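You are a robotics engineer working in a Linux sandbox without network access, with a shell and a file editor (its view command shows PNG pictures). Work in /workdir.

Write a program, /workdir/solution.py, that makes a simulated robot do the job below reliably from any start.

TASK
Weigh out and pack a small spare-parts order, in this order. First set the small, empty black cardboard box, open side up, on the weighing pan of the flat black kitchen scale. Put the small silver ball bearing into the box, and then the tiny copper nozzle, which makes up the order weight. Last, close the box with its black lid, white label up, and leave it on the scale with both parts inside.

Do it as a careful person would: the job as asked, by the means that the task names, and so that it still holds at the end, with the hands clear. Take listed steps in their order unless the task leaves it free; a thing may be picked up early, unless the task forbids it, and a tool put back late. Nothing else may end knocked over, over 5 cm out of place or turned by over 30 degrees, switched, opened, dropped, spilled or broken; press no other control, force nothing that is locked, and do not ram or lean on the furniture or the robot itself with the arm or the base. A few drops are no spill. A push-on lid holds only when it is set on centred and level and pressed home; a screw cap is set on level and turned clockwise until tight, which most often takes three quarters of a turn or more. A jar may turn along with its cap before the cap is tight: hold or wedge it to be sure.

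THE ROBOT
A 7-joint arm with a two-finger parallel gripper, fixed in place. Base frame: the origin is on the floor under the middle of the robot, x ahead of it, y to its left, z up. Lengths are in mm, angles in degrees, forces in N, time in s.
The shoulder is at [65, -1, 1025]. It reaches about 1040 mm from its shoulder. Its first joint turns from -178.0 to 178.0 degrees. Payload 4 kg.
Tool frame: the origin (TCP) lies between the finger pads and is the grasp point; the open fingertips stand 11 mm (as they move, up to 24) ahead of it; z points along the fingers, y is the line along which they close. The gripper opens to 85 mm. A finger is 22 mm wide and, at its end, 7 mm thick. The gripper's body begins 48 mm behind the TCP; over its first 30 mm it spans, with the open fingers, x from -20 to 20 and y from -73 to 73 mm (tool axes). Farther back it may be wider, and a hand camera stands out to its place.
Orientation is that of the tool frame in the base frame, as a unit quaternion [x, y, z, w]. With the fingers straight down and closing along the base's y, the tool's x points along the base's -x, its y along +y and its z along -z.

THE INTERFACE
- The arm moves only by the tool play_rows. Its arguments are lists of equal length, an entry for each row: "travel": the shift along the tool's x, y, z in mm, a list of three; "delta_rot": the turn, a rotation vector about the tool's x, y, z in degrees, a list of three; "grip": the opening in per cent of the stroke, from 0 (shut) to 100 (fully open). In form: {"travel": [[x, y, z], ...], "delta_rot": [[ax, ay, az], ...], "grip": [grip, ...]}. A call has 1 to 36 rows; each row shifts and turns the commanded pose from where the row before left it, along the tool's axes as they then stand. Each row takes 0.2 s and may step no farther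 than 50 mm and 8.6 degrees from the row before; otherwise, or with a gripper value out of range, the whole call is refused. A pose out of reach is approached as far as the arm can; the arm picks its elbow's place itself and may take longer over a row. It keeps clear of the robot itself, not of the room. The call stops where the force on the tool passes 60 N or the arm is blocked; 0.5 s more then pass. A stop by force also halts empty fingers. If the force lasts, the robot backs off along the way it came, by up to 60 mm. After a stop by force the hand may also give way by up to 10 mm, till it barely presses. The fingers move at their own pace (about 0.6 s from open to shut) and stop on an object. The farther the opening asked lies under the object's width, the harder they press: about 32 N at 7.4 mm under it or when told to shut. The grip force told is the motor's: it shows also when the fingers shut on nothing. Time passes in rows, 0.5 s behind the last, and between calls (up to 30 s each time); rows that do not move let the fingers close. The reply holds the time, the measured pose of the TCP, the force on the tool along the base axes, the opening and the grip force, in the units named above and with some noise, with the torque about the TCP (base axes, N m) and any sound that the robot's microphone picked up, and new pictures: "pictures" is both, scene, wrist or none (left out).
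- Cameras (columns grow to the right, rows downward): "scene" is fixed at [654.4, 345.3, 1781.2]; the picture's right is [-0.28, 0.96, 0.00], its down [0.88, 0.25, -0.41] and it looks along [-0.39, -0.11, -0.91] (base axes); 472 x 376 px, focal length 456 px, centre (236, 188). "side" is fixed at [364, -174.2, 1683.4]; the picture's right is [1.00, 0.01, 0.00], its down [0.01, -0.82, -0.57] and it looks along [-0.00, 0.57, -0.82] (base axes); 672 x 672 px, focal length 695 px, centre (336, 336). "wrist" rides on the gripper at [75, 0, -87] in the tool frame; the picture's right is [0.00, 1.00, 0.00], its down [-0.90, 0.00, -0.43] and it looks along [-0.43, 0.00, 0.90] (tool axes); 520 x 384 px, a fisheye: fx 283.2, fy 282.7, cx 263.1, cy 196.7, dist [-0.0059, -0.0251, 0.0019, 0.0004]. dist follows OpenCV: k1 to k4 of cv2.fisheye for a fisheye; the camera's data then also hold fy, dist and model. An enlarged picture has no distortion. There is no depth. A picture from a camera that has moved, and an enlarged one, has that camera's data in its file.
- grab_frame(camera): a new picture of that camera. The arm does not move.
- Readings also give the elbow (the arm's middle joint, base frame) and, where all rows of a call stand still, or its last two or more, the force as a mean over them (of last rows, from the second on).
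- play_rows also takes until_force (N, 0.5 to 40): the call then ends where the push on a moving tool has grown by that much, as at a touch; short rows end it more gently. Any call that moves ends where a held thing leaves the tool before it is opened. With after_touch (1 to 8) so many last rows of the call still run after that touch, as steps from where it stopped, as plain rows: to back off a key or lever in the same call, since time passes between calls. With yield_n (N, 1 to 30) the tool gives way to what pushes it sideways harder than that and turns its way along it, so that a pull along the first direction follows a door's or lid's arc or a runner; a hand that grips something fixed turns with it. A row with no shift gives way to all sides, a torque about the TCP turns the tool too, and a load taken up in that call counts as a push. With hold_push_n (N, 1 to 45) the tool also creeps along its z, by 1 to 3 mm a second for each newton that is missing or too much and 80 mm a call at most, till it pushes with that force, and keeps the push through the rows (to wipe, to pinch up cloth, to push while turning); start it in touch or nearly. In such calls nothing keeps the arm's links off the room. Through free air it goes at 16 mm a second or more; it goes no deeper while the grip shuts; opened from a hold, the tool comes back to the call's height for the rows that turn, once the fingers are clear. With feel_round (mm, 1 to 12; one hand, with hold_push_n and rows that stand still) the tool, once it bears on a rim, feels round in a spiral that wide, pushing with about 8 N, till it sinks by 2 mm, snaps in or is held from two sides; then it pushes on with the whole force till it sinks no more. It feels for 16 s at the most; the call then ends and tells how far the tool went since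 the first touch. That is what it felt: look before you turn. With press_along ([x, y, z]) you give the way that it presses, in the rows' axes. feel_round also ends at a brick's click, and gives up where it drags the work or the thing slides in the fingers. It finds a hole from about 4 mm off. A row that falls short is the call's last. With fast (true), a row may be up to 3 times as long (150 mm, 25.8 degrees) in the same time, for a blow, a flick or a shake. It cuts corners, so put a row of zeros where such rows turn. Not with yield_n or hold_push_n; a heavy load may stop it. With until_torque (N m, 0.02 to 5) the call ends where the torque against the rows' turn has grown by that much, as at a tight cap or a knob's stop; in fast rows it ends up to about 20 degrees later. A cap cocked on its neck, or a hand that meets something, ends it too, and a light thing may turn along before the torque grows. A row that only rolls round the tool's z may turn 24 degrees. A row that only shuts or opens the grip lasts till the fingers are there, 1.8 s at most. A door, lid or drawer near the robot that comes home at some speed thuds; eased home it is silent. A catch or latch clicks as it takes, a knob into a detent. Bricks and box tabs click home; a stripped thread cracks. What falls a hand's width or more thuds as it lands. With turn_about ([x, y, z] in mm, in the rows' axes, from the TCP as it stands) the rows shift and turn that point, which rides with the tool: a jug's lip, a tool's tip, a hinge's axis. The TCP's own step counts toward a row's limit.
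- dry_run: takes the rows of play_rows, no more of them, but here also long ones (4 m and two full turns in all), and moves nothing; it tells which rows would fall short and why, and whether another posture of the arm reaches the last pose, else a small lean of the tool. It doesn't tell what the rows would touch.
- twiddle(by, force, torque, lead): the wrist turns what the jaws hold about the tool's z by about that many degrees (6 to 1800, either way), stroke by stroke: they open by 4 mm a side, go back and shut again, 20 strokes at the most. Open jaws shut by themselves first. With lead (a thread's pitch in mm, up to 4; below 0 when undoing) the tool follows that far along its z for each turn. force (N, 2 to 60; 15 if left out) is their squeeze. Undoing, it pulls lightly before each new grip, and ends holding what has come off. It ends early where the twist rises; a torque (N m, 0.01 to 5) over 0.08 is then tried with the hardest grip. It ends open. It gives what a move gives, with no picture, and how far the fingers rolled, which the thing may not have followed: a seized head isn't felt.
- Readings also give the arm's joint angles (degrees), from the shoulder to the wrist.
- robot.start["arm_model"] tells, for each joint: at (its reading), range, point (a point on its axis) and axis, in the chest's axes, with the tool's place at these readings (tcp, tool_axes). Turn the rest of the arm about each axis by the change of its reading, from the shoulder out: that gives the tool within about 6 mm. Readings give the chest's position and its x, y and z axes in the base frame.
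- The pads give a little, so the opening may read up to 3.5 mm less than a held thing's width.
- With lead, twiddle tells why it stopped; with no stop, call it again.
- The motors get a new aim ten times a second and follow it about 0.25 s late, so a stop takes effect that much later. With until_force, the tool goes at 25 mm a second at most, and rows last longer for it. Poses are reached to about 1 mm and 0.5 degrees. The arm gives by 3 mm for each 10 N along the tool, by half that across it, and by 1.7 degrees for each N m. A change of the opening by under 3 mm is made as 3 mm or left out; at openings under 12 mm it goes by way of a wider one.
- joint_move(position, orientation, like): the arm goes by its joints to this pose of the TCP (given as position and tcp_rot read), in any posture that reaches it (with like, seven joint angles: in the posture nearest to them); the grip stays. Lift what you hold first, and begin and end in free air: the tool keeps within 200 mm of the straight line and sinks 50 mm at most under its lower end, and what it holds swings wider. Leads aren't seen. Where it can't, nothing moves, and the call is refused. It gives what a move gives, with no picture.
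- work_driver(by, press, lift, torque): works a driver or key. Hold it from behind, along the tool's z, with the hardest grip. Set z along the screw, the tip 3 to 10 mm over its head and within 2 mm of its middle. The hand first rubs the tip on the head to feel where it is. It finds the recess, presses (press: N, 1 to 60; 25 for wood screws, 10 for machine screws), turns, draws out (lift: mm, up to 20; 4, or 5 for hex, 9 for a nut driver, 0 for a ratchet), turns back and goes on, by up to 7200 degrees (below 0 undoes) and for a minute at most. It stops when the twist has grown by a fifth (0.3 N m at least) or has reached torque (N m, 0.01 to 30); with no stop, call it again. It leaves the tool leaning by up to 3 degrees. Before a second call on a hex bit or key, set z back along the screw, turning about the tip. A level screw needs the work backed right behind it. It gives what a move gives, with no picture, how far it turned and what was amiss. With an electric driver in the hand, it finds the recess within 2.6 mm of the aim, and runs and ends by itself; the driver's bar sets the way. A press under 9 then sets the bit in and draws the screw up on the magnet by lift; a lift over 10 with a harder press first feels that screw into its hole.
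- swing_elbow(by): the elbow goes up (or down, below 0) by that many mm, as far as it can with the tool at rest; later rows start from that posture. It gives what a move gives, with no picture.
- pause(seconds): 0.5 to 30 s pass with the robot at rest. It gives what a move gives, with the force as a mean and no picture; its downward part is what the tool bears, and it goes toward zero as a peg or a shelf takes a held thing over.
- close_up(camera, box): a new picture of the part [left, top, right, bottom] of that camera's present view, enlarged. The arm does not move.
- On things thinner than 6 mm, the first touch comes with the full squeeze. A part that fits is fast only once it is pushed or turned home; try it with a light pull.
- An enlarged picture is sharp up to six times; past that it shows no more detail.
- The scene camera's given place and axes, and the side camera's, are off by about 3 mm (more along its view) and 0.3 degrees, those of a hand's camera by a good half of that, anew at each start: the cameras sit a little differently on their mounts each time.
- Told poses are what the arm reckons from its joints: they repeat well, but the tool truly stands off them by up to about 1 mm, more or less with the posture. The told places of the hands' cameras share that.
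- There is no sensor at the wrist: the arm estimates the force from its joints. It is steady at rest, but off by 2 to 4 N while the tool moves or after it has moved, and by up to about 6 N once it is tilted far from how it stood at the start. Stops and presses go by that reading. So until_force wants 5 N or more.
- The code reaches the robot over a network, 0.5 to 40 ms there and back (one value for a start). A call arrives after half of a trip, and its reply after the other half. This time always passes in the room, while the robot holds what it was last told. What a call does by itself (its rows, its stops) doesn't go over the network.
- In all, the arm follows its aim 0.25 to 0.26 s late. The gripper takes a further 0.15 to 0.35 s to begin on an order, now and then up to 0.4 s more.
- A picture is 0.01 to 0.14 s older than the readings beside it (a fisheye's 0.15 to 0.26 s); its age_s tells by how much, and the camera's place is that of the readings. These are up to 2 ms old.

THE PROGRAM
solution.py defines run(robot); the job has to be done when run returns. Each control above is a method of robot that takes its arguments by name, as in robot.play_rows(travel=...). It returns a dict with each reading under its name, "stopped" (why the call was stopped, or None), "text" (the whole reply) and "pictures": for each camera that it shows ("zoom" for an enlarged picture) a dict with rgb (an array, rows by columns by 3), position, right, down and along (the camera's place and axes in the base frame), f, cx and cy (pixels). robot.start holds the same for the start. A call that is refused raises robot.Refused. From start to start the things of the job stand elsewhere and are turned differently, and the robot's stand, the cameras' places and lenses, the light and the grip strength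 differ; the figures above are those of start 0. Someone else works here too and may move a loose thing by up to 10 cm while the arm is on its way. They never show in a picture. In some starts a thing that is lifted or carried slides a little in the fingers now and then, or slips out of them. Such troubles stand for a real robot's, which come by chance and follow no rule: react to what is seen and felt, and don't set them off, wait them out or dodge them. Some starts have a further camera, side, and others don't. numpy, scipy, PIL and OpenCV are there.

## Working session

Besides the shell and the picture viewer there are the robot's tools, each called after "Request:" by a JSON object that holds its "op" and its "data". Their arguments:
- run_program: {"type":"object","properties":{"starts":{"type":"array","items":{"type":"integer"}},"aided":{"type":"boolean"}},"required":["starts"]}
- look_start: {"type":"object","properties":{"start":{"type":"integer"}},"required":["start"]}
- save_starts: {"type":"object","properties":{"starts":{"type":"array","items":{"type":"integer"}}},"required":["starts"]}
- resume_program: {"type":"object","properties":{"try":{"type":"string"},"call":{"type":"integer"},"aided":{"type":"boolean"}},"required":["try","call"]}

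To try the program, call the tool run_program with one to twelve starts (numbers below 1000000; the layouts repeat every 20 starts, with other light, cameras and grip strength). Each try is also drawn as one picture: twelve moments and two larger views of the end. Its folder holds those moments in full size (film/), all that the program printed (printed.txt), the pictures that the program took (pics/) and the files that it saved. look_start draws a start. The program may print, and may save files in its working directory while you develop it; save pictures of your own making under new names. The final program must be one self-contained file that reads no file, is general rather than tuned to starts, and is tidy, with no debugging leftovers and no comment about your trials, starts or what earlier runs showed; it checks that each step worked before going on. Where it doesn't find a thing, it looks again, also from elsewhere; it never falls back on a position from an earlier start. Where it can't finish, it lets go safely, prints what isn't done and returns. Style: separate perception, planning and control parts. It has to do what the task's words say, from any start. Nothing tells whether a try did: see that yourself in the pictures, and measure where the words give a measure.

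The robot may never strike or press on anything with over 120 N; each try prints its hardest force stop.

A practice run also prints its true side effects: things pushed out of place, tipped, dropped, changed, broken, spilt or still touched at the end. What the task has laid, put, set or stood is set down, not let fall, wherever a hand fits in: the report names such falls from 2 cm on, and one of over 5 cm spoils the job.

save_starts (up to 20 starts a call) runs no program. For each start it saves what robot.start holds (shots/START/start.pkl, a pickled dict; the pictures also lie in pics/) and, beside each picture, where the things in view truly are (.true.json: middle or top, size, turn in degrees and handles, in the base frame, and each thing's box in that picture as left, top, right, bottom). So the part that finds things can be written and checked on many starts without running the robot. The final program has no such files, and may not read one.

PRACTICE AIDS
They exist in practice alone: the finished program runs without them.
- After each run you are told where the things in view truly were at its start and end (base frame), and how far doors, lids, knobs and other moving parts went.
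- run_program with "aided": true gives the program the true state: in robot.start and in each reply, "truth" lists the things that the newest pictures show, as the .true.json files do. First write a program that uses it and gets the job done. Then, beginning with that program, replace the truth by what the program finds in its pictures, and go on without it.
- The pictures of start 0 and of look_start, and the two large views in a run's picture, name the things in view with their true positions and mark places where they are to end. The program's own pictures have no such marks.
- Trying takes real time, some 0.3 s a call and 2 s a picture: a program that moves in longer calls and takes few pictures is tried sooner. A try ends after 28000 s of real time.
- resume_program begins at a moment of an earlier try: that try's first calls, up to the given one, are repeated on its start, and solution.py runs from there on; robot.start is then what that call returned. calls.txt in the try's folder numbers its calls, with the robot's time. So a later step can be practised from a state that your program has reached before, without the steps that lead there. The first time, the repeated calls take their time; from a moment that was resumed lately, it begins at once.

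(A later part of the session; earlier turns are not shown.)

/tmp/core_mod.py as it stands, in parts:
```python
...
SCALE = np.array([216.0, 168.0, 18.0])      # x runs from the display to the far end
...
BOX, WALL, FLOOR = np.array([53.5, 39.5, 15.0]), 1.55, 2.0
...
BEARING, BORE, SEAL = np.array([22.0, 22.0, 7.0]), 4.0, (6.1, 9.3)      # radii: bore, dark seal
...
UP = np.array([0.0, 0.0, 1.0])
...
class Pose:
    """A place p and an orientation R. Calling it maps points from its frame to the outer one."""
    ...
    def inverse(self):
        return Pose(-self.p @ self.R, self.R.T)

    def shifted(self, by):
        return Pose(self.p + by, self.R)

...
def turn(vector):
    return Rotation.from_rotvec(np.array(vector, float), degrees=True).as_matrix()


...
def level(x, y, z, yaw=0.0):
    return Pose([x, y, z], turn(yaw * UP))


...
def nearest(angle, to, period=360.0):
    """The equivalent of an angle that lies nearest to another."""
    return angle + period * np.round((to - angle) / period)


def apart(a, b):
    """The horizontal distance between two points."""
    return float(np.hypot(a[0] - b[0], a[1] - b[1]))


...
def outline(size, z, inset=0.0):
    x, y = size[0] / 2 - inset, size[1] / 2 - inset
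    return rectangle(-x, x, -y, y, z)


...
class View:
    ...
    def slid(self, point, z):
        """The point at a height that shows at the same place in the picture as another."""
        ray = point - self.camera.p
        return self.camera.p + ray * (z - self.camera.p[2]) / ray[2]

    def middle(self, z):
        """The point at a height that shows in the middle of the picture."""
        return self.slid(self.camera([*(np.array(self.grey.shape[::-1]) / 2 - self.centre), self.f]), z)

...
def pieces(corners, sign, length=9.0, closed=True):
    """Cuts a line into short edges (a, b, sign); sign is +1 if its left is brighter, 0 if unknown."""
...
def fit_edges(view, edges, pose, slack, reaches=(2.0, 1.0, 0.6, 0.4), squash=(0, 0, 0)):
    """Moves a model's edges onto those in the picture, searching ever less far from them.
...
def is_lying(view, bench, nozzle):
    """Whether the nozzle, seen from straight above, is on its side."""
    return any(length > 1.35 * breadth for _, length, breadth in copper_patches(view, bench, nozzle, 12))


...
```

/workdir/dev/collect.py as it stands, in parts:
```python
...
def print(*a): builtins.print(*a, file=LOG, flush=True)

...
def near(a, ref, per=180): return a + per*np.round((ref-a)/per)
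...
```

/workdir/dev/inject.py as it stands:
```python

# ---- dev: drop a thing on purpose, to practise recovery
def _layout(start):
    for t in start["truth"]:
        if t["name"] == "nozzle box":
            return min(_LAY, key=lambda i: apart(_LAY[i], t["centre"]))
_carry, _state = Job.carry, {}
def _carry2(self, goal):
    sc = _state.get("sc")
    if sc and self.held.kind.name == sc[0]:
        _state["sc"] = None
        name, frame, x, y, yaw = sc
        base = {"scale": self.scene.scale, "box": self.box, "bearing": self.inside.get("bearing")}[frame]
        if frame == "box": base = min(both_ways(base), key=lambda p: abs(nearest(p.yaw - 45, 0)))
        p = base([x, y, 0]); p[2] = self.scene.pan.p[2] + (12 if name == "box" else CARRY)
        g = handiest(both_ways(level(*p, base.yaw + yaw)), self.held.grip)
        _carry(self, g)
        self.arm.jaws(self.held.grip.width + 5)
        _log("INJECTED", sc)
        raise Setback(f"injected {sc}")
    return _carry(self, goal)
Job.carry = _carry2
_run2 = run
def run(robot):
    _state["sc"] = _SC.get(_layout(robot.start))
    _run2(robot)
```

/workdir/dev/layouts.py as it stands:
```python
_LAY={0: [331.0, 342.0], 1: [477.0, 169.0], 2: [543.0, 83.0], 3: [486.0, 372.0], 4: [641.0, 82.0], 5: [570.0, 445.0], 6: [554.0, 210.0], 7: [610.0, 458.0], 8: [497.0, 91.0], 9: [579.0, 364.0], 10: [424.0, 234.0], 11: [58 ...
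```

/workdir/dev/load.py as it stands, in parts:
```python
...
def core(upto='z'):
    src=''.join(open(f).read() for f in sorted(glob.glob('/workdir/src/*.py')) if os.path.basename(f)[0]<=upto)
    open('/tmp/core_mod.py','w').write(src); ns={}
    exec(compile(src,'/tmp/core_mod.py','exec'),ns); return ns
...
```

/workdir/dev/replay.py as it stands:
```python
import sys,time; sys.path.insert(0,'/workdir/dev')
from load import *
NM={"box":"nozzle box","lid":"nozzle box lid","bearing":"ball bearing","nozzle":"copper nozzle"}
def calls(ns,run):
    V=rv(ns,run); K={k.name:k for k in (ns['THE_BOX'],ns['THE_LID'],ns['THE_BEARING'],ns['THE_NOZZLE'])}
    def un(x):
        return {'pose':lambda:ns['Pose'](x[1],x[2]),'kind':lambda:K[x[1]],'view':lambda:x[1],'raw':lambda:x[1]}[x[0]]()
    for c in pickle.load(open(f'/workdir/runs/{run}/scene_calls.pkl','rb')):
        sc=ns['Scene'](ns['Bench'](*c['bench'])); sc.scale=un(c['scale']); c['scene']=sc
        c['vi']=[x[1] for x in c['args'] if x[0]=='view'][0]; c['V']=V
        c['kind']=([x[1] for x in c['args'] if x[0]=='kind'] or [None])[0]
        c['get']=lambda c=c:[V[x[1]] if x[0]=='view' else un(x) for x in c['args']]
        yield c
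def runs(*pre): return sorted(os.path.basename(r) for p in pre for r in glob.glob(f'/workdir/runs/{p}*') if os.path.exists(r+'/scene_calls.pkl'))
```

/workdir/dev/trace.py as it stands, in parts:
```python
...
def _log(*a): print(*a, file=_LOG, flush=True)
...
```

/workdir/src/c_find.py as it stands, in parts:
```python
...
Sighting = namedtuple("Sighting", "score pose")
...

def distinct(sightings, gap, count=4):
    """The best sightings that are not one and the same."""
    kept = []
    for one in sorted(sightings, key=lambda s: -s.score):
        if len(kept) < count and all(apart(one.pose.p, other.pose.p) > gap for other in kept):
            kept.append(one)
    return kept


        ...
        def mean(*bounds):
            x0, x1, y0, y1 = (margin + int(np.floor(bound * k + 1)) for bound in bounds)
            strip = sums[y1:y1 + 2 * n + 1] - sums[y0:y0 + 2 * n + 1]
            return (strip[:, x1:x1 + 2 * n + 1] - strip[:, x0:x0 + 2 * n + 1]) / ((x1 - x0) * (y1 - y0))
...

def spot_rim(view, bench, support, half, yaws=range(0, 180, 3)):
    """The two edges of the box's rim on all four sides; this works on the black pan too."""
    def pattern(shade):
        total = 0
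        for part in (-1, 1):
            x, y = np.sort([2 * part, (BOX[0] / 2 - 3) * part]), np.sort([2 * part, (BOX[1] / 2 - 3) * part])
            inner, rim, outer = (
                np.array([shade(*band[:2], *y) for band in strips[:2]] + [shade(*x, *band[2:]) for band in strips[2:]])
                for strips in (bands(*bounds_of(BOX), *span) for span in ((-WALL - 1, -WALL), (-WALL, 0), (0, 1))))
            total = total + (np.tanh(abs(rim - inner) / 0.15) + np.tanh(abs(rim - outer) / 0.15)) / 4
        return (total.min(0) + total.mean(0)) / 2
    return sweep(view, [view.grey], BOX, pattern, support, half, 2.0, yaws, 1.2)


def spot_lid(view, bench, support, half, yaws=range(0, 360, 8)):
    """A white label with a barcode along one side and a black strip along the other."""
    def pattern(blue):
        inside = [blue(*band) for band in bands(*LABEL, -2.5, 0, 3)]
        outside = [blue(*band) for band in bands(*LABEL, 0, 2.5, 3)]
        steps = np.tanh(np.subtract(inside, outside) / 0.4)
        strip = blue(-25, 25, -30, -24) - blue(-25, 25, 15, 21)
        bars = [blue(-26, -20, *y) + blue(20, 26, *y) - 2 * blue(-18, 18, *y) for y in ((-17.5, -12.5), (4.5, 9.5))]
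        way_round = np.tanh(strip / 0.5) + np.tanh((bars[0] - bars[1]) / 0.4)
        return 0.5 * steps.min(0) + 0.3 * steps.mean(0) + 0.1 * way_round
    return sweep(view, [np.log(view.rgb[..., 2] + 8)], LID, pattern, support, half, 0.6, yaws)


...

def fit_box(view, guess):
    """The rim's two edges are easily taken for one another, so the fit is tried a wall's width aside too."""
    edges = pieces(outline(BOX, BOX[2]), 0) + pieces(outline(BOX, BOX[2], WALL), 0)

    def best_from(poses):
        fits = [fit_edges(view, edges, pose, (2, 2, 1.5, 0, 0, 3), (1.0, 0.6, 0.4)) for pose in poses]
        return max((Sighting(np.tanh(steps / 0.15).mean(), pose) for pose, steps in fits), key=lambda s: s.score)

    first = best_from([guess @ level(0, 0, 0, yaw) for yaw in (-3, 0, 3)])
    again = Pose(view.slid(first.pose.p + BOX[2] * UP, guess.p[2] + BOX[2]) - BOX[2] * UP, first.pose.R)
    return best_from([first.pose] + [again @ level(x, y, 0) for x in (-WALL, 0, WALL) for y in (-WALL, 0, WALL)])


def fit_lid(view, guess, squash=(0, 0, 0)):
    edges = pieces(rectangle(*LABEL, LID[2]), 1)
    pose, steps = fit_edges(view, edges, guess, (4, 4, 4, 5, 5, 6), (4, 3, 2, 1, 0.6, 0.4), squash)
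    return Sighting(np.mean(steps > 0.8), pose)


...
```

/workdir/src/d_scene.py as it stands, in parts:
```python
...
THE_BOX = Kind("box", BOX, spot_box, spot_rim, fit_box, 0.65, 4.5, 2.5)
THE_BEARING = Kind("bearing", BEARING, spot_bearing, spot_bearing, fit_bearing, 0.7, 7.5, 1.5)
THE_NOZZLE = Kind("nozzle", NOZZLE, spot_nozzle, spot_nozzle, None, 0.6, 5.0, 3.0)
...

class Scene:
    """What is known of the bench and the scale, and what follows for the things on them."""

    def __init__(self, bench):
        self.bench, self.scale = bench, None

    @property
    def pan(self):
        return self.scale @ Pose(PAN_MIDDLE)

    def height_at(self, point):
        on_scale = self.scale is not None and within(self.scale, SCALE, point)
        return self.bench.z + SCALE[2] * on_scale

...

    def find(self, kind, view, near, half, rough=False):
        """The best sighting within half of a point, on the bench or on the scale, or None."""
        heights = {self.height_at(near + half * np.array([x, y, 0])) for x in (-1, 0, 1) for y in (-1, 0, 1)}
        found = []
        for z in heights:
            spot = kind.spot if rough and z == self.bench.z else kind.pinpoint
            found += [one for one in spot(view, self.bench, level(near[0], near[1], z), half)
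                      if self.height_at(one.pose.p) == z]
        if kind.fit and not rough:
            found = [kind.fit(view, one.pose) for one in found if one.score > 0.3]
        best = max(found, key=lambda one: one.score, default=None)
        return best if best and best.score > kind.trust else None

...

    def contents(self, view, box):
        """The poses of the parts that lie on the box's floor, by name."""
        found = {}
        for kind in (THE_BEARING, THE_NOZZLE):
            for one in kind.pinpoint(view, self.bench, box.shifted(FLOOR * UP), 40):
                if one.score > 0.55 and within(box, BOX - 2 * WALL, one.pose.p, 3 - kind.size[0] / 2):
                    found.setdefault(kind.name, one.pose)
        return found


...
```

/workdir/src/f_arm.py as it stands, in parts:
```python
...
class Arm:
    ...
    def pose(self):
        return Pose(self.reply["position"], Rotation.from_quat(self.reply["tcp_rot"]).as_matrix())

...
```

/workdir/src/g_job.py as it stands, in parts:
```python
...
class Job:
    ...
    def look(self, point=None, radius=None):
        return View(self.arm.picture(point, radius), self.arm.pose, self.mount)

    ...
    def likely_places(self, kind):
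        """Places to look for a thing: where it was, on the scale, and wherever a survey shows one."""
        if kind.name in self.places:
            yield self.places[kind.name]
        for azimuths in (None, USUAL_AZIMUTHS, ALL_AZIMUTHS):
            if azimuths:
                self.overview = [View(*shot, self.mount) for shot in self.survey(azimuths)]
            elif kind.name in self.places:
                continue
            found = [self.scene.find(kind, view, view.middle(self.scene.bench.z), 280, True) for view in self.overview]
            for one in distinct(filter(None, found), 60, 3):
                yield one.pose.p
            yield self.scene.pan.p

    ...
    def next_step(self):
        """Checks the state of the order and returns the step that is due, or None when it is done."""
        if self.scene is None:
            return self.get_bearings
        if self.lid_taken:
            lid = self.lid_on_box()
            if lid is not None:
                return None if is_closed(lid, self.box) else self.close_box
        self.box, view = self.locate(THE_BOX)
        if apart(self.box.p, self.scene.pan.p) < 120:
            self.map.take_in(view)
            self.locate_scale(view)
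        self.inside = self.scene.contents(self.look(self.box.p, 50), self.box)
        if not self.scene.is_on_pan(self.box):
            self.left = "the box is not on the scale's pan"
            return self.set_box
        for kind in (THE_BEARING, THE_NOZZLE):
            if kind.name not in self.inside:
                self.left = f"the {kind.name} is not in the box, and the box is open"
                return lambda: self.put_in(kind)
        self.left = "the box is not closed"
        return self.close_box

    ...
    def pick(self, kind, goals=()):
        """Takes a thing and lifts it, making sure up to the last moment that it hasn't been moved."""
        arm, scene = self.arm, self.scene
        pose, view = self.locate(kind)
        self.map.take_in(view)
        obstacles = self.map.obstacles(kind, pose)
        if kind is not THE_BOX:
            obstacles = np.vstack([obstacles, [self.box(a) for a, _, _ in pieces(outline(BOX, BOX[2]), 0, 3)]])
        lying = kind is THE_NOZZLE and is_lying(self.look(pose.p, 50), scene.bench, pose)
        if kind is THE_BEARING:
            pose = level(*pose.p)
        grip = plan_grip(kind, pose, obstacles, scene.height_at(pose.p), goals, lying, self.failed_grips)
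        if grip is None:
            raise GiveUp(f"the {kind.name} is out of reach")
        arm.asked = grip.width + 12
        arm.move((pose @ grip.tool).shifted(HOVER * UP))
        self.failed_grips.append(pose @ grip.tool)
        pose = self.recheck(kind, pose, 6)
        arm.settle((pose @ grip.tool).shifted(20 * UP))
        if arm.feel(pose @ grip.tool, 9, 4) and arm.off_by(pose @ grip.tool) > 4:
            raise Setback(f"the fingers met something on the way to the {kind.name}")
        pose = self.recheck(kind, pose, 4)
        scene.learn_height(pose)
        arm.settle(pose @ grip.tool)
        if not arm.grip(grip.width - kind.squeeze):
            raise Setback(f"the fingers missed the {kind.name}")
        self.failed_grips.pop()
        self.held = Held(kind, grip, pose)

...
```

```bash
cd /workdir; for r in runs/01[0123]_start*; do n=$(grep -c slipped $r/printed.txt); if [ $n -gt 0 ]; then echo "== $r $n"; grep -n -B3 "^let_go" $r/log.txt | grep '   #' | grep -A0 -B0 '/0\.[0-9]\|w[0-9.]*/' | cut -c1-150 | head -8; fi; done
```

```text
== runs/011_start12 3
81-   #58 play_ n18 [562.5 430.5 945.8 y85.4 t5.2] w16.8/0.1 F[0.1, -0.2, -0.7] j3=-21.8 j4=45.4 t96.0 stopped in row 11: the held thing left the tool
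82-   #59 play_ n1 [562.4 430.5 945.9 y85.5 t5.2] w28.1/0.0 F[0.5, -0.2, -0.7] j3=-21.8 j4=45.5 t97.1  
83-   #60 play_ n4 [562.7 429.9 987.5 y85.4 t5.2] w28.1/0.1 F[1.0, -0.2, 0.0] j3=-21.7 j4=39.0 t98.5  
115-   #82 play_ n13 [490.0 497.9 947.8 y135.2 t0.3] w15.2/0.1 F[0.5, 0.2, 0.2] j3=-26.5 j4=36.7 t120.3 stopped in row 13: the held thing left the too
116-   #83 play_ n1 [490.0 497.9 947.9 y135.2 t0.3] w28.1/0.0 F[0.5, 0.2, 0.1] j3=-26.5 j4=36.7 t121.0  
117-   #84 play_ n4 [489.6 498.1 989.5 y135.2 t0.3] w28.1/0.0 F[0.0, 1.2, -0.2] j3=-26.1 j4=28.5 t122.3  
227-   #153 play_ n8 [550.1 305.4 947.6 y47.5 t0.1] w37.5/0.1 F[-0.6, 0.7, 0.9] j3=-5.8 j4=65.1 t204.6 stopped in row 4: the held thing left the tool;
228-   #154 play_ n1 [550.0 305.2 947.5 y47.5 t0.1] w50.8/0.1 F[-0.7, 0.6, 0.7] j3=-5.8 j4=65.1 t205.6  
== runs/011_start6 1
80-   #57 play_ n17 [564.3 352.1 948.2 y76.5 t3.0] w16.8/0.1 F[-1.9, 0.8, 1.5] j3=-18.5 j4=58.1 t94.4 stopped in row 9: the held thing left the tool; 
81-   #58 play_ n1 [563.9 352.1 947.9 y76.5 t3.0] w27.9/0.1 F[-1.2, 0.3, 0.7] j3=-18.5 j4=58.1 t95.5  
82-   #59 play_ n4 [564.9 352.1 990.0 y76.5 t3.0] w27.9/0.1 F[-0.6, 2.6, 1.2] j3=-18.6 j4=52.4 t96.8  
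== runs/011_start9 2
32-   #24 play_ n4 [578.3 364.5 990.3 y22.8 t0.3] w51.3/0.0 F[-0.9, 0.8, -1.3] j3=-15.1 j4=40.5 t56.5  
97-   #67 play_ n17 [525.0 373.3 946.9 y114.2 t0.0] w15.9/0.1 F[2.1, 0.0, -0.6] j3=-30.0 j4=58.9 t104.6 stopped in row 14: the held thing left the too
98-   #68 play_ n1 [524.9 373.4 947.0 y114.2 t0.0] w28.1/0.2 F[2.3, 0.2, -0.7] j3=-30.0 j4=58.9 t105.3  
99-   #69 play_ n4 [525.1 373.6 989.0 y114.2 t0.0] w28.1/0.1 F[-0.1, -0.7, -0.6] j3=-30.2 j4=53.4 t106.6  
209-   #138 play_ n12 [557.8 282.3 946.0 y55.9 t0.3] w40.0/0.0 F[-0.1, 0.3, 0.0] j3=-11.6 j4=65.9 t182.1 stopped in row 8: the held thing left the too
210-   #139 play_ n1 [557.7 282.4 945.9 y55.9 t0.4] w50.8/0.2 F[0.0, 0.3, 0.2] j3=-11.6 j4=65.9 t183.2  
211-   #140 play_ n4 [557.8 282.3 987.8 y55.9 t0.2] w50.8/0.0 F[0.7, 0.5, 0.3] j3=-11.7 j4=60.8 t184.5  
== runs/012_start13 1
83-   #58 play_ n1 [627.3 396.9 947.0 y29.8 t3.1] w27.9/0.1 F[2.0, 1.1, 0.2] j3=-8.6 j4=27.3 t93.5  
84-   #59 play_ n4 [626.5 396.9 989.0 y29.8 t5.0] w27.9/0.1 F[1.2, 1.3, 1.0] j3=-8.5 j4=24.4 t94.8  
== runs/013_start11 2
43-   #33 play_ n5 [534.4 369.0 933.3 y0.0 t0.4] w34.8/0.0 F[1.5, -1.4, -1.6] j3=-7.8 j4=59.5 t64.5 stopped in row 5: the held thing left the tool; th
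44-   #34 play_ n1 [534.6 368.6 933.5 y0.0 t0.4] w46.0/0.0 F[0.9, -0.2, -1.6] j3=-7.8 j4=59.5 t65.7  
45-   #35 play_ n4 [534.7 368.7 975.6 y0.0 t0.4] w46.0/0.0 F[0.5, 1.4, -1.1] j3=-7.8 j4=54.4 t67.0  
115-   #82 play_ n1 [451.5 502.5 947.7 y59.7 t0.3] w28.3/0.1 F[1.3, -0.1, -1.2] j3=-13.5 j4=45.3 t120.5  
116-   #83 play_ n4 [451.3 502.9 990.2 y59.7 t0.1] w28.3/0.0 F[1.6, -0.5, -2.2] j3=-13.3 j4=38.3 t121.8  
```

```bash
cd /workdir; python3 - <<'E'
import re
p='src/c_find.py'; s=open(p).read()
old=s[s.index('def fit_box'):s.index('def fit_lid')]
new='''def fit_box(view, guess):
    """The rim's two edges are easily taken for one another, so the fit is tried a wall's width aside too."""
    edges = pieces(outline(BOX, BOX[2]), 0) + pieces(outline(BOX, BOX[2], WALL), 0)
    tilt = 3 if guess.tilt > 5 else 0

    def best_from(poses):
        fits = [fit_edges(view, edges, pose, (2, 2, 1.5, tilt, tilt, 3), (1.0, 0.6, 0.4)) for pose in poses]
        return best_of(Sighting(np.tanh(steps / 0.15).mean(), pose) for pose, steps in fits)

    first = best_from([guess @ level(0, 0, 0, yaw) for yaw in (-3, 0, 3)]).pose
    rim = first(BOX[2] * UP)
    again = first.shifted(view.slid(rim, guess(BOX[2] * UP)[2]) - rim)
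    return best_from([first] + [again @ level(x, y, 0) for x in (-WALL, 0, WALL) for y in (-WALL, 0, WALL)])


'''
s=s.replace(old,new)
s=s.replace('''def distinct(sightings, gap, count=4):''','''def best_of(sightings, least=-np.inf):
    """The sighting with the highest score, or None if there is none over the least."""
    return max((one for one in sightings if one.score > least), key=lambda one: one.score, default=None)


def distinct(sightings, gap, count=4):''')
s=s.replace('def spot_rim(view, bench, support, half, yaws=range(0, 180, 3)):','def spot_rim(view, bench, support, half):')
s=s.replace('pattern, support, half, 2.0, yaws, 1.2)','pattern, support, half, 2.0, range(0, 180, 3), 1.2)')
s=s.replace('def spot_lid(view, bench, support, half, yaws=range(0, 360, 8)):','def spot_lid(view, bench, support, half):')
s=s.replace('pattern, support, half, 0.6, yaws)','pattern, support, half, 0.6, range(0, 360, 8))')
open(p,'w').write(s)

p='src/d_scene.py'; s=open(p).read()
old=s[s.index('    def find(self'):s.index('    def contents')]
new='''    def ramps(self, near):
        """The planes that a thing near this point may lie on if it leans on the scale's edge."""
        place = self.scale.inverse()(near)[:2]
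        beyond = abs(place) - SCALE[:2] / 2
        axis = np.argmax(beyond)
        if not -5 < beyond[axis] < 40:
            return []
        outwards = np.sign(place[axis]) * self.scale.R[:, axis]
        edge = level(near[0], near[1], self.pan.p[2]).shifted(-beyond[axis] * outwards)
        slopes = [turn(slope * np.cross(UP, outwards)) for slope in range(15, 46, 6)]
        return [edge @ Pose(R=slope) @ Pose((beyond[axis] - 5) * outwards) for slope in slopes]

    def glimpse(self, kind, view):
        """The best sighting on the bench in a whole wide view, or None."""
        found = kind.spot(view, self.bench, level(*view.middle(self.bench.z)), 280)
        return best_of((one for one in found if self.height_at(one.pose.p) == self.bench.z), kind.trust)

    def find(self, kind, view, near, half, rough=False):
        """The best sighting within half of a point, on the bench, on the scale or leaning on it, or None."""
        heights = {self.height_at(near + half * np.array([x, y, 0])) for x in (-1, 0, 1) for y in (-1, 0, 1)}
        found = []
        for z in heights:
            spot = kind.spot if rough and z == self.bench.z else kind.pinpoint
            found += [one for one in spot(view, self.bench, level(near[0], near[1], z), half)
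                      if self.height_at(one.pose.p) == z]
        if kind.fit and not rough:
            found = [kind.fit(view, one.pose) for one in found if one.score > 0.3]
            if best_of(found, 0.85) is None:
                leaning = [one for ramp in self.ramps(near) for one in kind.pinpoint(view, self.bench, ramp, 16)[:2]]
                found += [kind.fit(view, one.pose) for one in distinct(leaning, 0)]
        return best_of(found, kind.trust)

    def confirm(self, kind, view, pose, half=8):
        """The exact pose of a thing that should be at about this one, or None if it isn't."""
        if kind.fit:
            found = [kind.fit(view, pose)]
            if found[0].score < 0.9:
                found += [kind.fit(view, one.pose) for one in kind.pinpoint(view, self.bench, pose, half)[:3]]
        else:
            found = [one._replace(pose=Pose(one.pose.p, pose.R)) for one in kind.pinpoint(view, self.bench, pose, 16)]
        best = best_of(found, kind.trust)
        if best and kind is THE_BOX and abs(nearest(best.pose.yaw - pose.yaw, 0)) > 90:
            return best.pose @ level(0, 0, 0, 180)
        return best and best.pose

'''
s=s.replace(old,new)
open(p,'w').write(s)
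p='src/g_job.py'; s=open(p).read()
s=s.replace("found = [self.scene.find(kind, view, view.middle(self.scene.bench.z), 280, True) for view in self.overview]","found = [self.scene.glimpse(kind, view) for view in self.overview]")
open(p,'w').write(s)
E
cat > dev/t_lean.py <<'E'
from replay import *
ns=core()
def f(x): 
    if x is None: return None
    P=x.pose if hasattr(x,'pose') else x
    return (round(float(x.score),2) if hasattr(x,'score') else '', P(np.array([0,0,7.5])).round(1), round(P.yaw,1), round(P.tilt,1))
for run in sys.argv[1:]:
  n=0
  for c in calls(ns,run):
    if c['name']=='find' and len(c['args'])==4:
        t=c['truth'][NM[c['kind']]]
        if t['tilt']<3: continue
        t0=time.time(); r=c['scene'].find(*c['get']()); last=r
        print(run,c['kind'],c['vi'],f(r),t['centre'],t['yaw'],t['tilt'],round(time.time()-t0,1))
    if c['name']=='confirm' and c['truth'][NM[c['kind']]]['tilt']>3 and last:
        a=c['get'](); print('  confirm',c['vi'],f(c['scene'].confirm(a[0],a[1],last.pose)))
E
cd dev; python3 t_lean.py 013_start14 013_start4 013_start8 013_start10 | head -50
```

```text
013_start14 box 15 (0.97, array([472.6, 425.5, 896.7]), np.float64(51.2), np.float64(27.3)) [473.0, 426.0, 897.0] 51.0 27 1.7
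013_start14 box 17 (0.94, array([472.8, 425.2, 897.4]), np.float64(51.2), np.float64(27.5)) [473.0, 426.0, 897.0] 51.0 27 1.5
013_start14 box 19 (0.92, array([472.7, 425.4, 897.3]), np.float64(51.2), np.float64(27.5)) [473.0, 426.0, 897.0] 51.0 27 1.5
013_start14 box 23 (0.92, array([473. , 425.4, 896.6]), np.float64(51.3), np.float64(27.0)) [473.0, 426.0, 897.0] 51.0 27 1.5
013_start14 box 25 (0.92, array([472.8, 425.5, 897.3]), np.float64(51.3), np.float64(27.5)) [473.0, 426.0, 897.0] 51.0 27 1.5
  confirm 26 ('', array([472.6, 425.3, 896.5]), np.float64(51.4), np.float64(26.9))
013_start14 box 28 (0.92, array([473. , 425.4, 897.1]), np.float64(51.3), np.float64(27.4)) [473.0, 426.0, 897.0] 51.0 27 1.6
013_start14 box 30 (0.92, array([472.8, 425.7, 897.1]), np.float64(51.3), np.float64(27.5)) [473.0, 426.0, 897.0] 51.0 27 1.5
013_start14 box 32 (0.92, array([472.6, 425.6, 897.1]), np.float64(51.2), np.float64(27.6)) [473.0, 426.0, 897.0] 51.0 27 1.5
013_start14 box 36 (0.92, array([472.6, 425.6, 897.3]), np.float64(51.2), np.float64(27.4)) [473.0, 426.0, 897.0] 51.0 27 1.5
013_start14 box 38 (0.97, array([472.7, 425.5, 897.4]), np.float64(51.3), np.float64(27.5)) [473.0, 426.0, 897.0] 51.0 27 1.8
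013_start14 box 40 (0.95, array([472.7, 425.5, 896.7]), np.float64(51.2), np.float64(27.3)) [473.0, 426.0, 897.0] 51.0 27 2.0
  confirm 41 ('', array([473. , 425.6, 897.2]), np.float64(51.3), np.float64(27.1))
013_start14 box 43 (0.92, array([472.7, 425.2, 897.4]), np.float64(51.3), np.float64(27.4)) [473.0, 426.0, 897.0] 51.0 27 1.7
013_start14 box 45 (0.92, array([472.6, 425.8, 897.2]), np.float64(51.2), np.float64(27.5)) [473.0, 426.0, 897.0] 51.0 27 1.7
013_start14 box 49 (0.95, array([472.6, 425.5, 897. ]), np.float64(51.2), np.float64(27.3)) [473.0, 426.0, 897.0] 51.0 27 1.5
013_start14 box 51 (0.92, array([472.7, 425.6, 897.1]), np.float64(51.2), np.float64(27.5)) [473.0, 426.0, 897.0] 51.0 27 1.7
  confirm 52 ('', array([472.8, 425.7, 897.2]), np.float64(51.3), np.float64(27.5))
013_start14 box 54 (0.92, array([472.7, 425.4, 896.8]), np.float64(51.3), np.float64(27.3)) [473.0, 426.0, 897.0] 51.0 27 1.9
013_start14 box 56 (0.95, array([472.7, 425.5, 897.3]), np.float64(51.3), np.float64(27.5)) [473.0, 426.0, 897.0] 51.0 27 1.7
013_start14 box 58 (0.92, array([473. , 425.7, 897.3]), np.float64(51.2), np.float64(27.5)) [473.0, 426.0, 897.0] 51.0 27 1.6
013_start14 box 62 (0.92, array([472.5, 425.6, 897.4]), np.float64(51.3), np.float64(27.5)) [473.0, 426.0, 897.0] 51.0 27 1.6
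013_start14 box 64 (0.96, array([472.9, 425.4, 897.3]), np.float64(51.3), np.float64(27.5)) [473.0, 426.0, 897.0] 51.0 27 1.5
013_start14 box 66 (0.9, array([472.5, 425.4, 897.1]), np.float64(51.3), np.float64(27.4)) [473.0, 426.0, 897.0] 51.0 27 1.6
013_start14 box 68 (0.92, array([472.6, 425.5, 897. ]), np.float64(51.3), np.float64(27.5)) [473.0, 426.0, 897.0] 51.0 27 1.8
013_start14 box 76 (0.92, array([472.6, 426. , 897.4]), np.float64(51.3), np.float64(27.5)) [473.0, 426.0, 897.0] 51.0 27 1.8
  confirm 77 ('', array([473.1, 425.4, 896.6]), np.float64(51.6), np.float64(26.5))
  confirm 78 ('', array([472.8, 425.5, 896.5]), np.float64(51.1), np.float64(27.3))
013_start4 lid 41 None [520.0, 397.0, 895.0] 45.0 24 0.1
013_start4 lid 46 (1.0, array([520.3, 396.2, 895.5]), np.float64(44.8), np.float64(23.7)) [520.0, 397.0, 895.0] 45.0 24 0.1
  confirm 47 ('', array([520.9, 395.5, 894.8]), np.float64(44.8), np.float64(23.9))
  confirm 48 ('', array([520. , 396.6, 895.4]), np.float64(44.7), np.float64(23.9))
013_start8 bearing 26 (1.0, array([443.5, 387.6, 888.4]), np.float64(0.0), np.float64(1.7)) [443.0, 388.0, 883.0] -51.0 180 0.1
  confirm 27 ('', array([443.1, 387.4, 888.3]), np.float64(-0.0), np.float64(0.0))
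  confirm 28 ('', array([443.3, 387.4, 886.8]), np.float64(0.0), np.float64(0.2))
```

```bash
cd /workdir; python3 - <<'E'
p='src/d_scene.py'; s=open(p).read()
s=s.replace('''class Scene:
''','''def is_on_top(nozzle, bearing):
    """Whether the nozzle, seen from straight above, has come to rest on the bearing and not beside it."""
    return nozzle is not None and bearing is not None and apart(nozzle.p, bearing.p) < BEARING[0] / 2 + 1


class Scene:
''',1)
open(p,'w').write(s)
p='src/g_job.py'; s=open(p).read()
s=s.replace('''        self.inside = self.scene.contents(self.look(self.box.p, 50), self.box)
        if not self.scene.is_on_pan''','''        self.inside = self.scene.contents(self.look(self.box.p, 50), self.box)
        if is_on_top(self.inside.get(THE_NOZZLE.name), self.inside.get(THE_BEARING.name)):
            del self.inside[THE_NOZZLE.name]
        if not self.scene.is_on_pan''')
s=s.replace('''        lying = kind is THE_NOZZLE and is_lying(self.look(pose.p, 50), scene.bench, pose)
''','''        if kind is THE_NOZZLE and is_on_top(pose, self.inside.get(THE_BEARING.name)):
            pose = Pose(view.slid(pose.p, self.box.p[2] + FLOOR + BEARING[2]), pose.R)
        lying = kind is THE_NOZZLE and is_lying(self.look(pose.p, 50), scene.bench, pose)
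''')
open(p,'w').write(s)
E
cat >> dev/trace.py <<'E'
import resource as _res
_run3 = run
def run(robot):
    try: _run3(robot)
    finally: _log("PEAK_MB", _res.getrusage(_res.RUSAGE_SELF).ru_maxrss // 1024, "CPU", round(_time.process_time()))
E
cat > dev/sc2.py <<'E'
_SC = {2: ("nozzle","box",-5,-30,0), 3: ("nozzle","bearing",3,3,0), 11: ("bearing","box",-33,0,0), 14: ("box","scale",10,-92,20),
       15: ("box","scale",-30,-88,50), 16: ("nozzle","bearing",0,0,0), 17: ("nozzle","box",0,19,0), 1: ("box","scale",20,-82,0)}
E
cat dev/layouts.py dev/sc2.py dev/inject.py > /tmp/extra.py; dev/build.sh t /tmp/extra.py
```

```text
1354 solution.py
```

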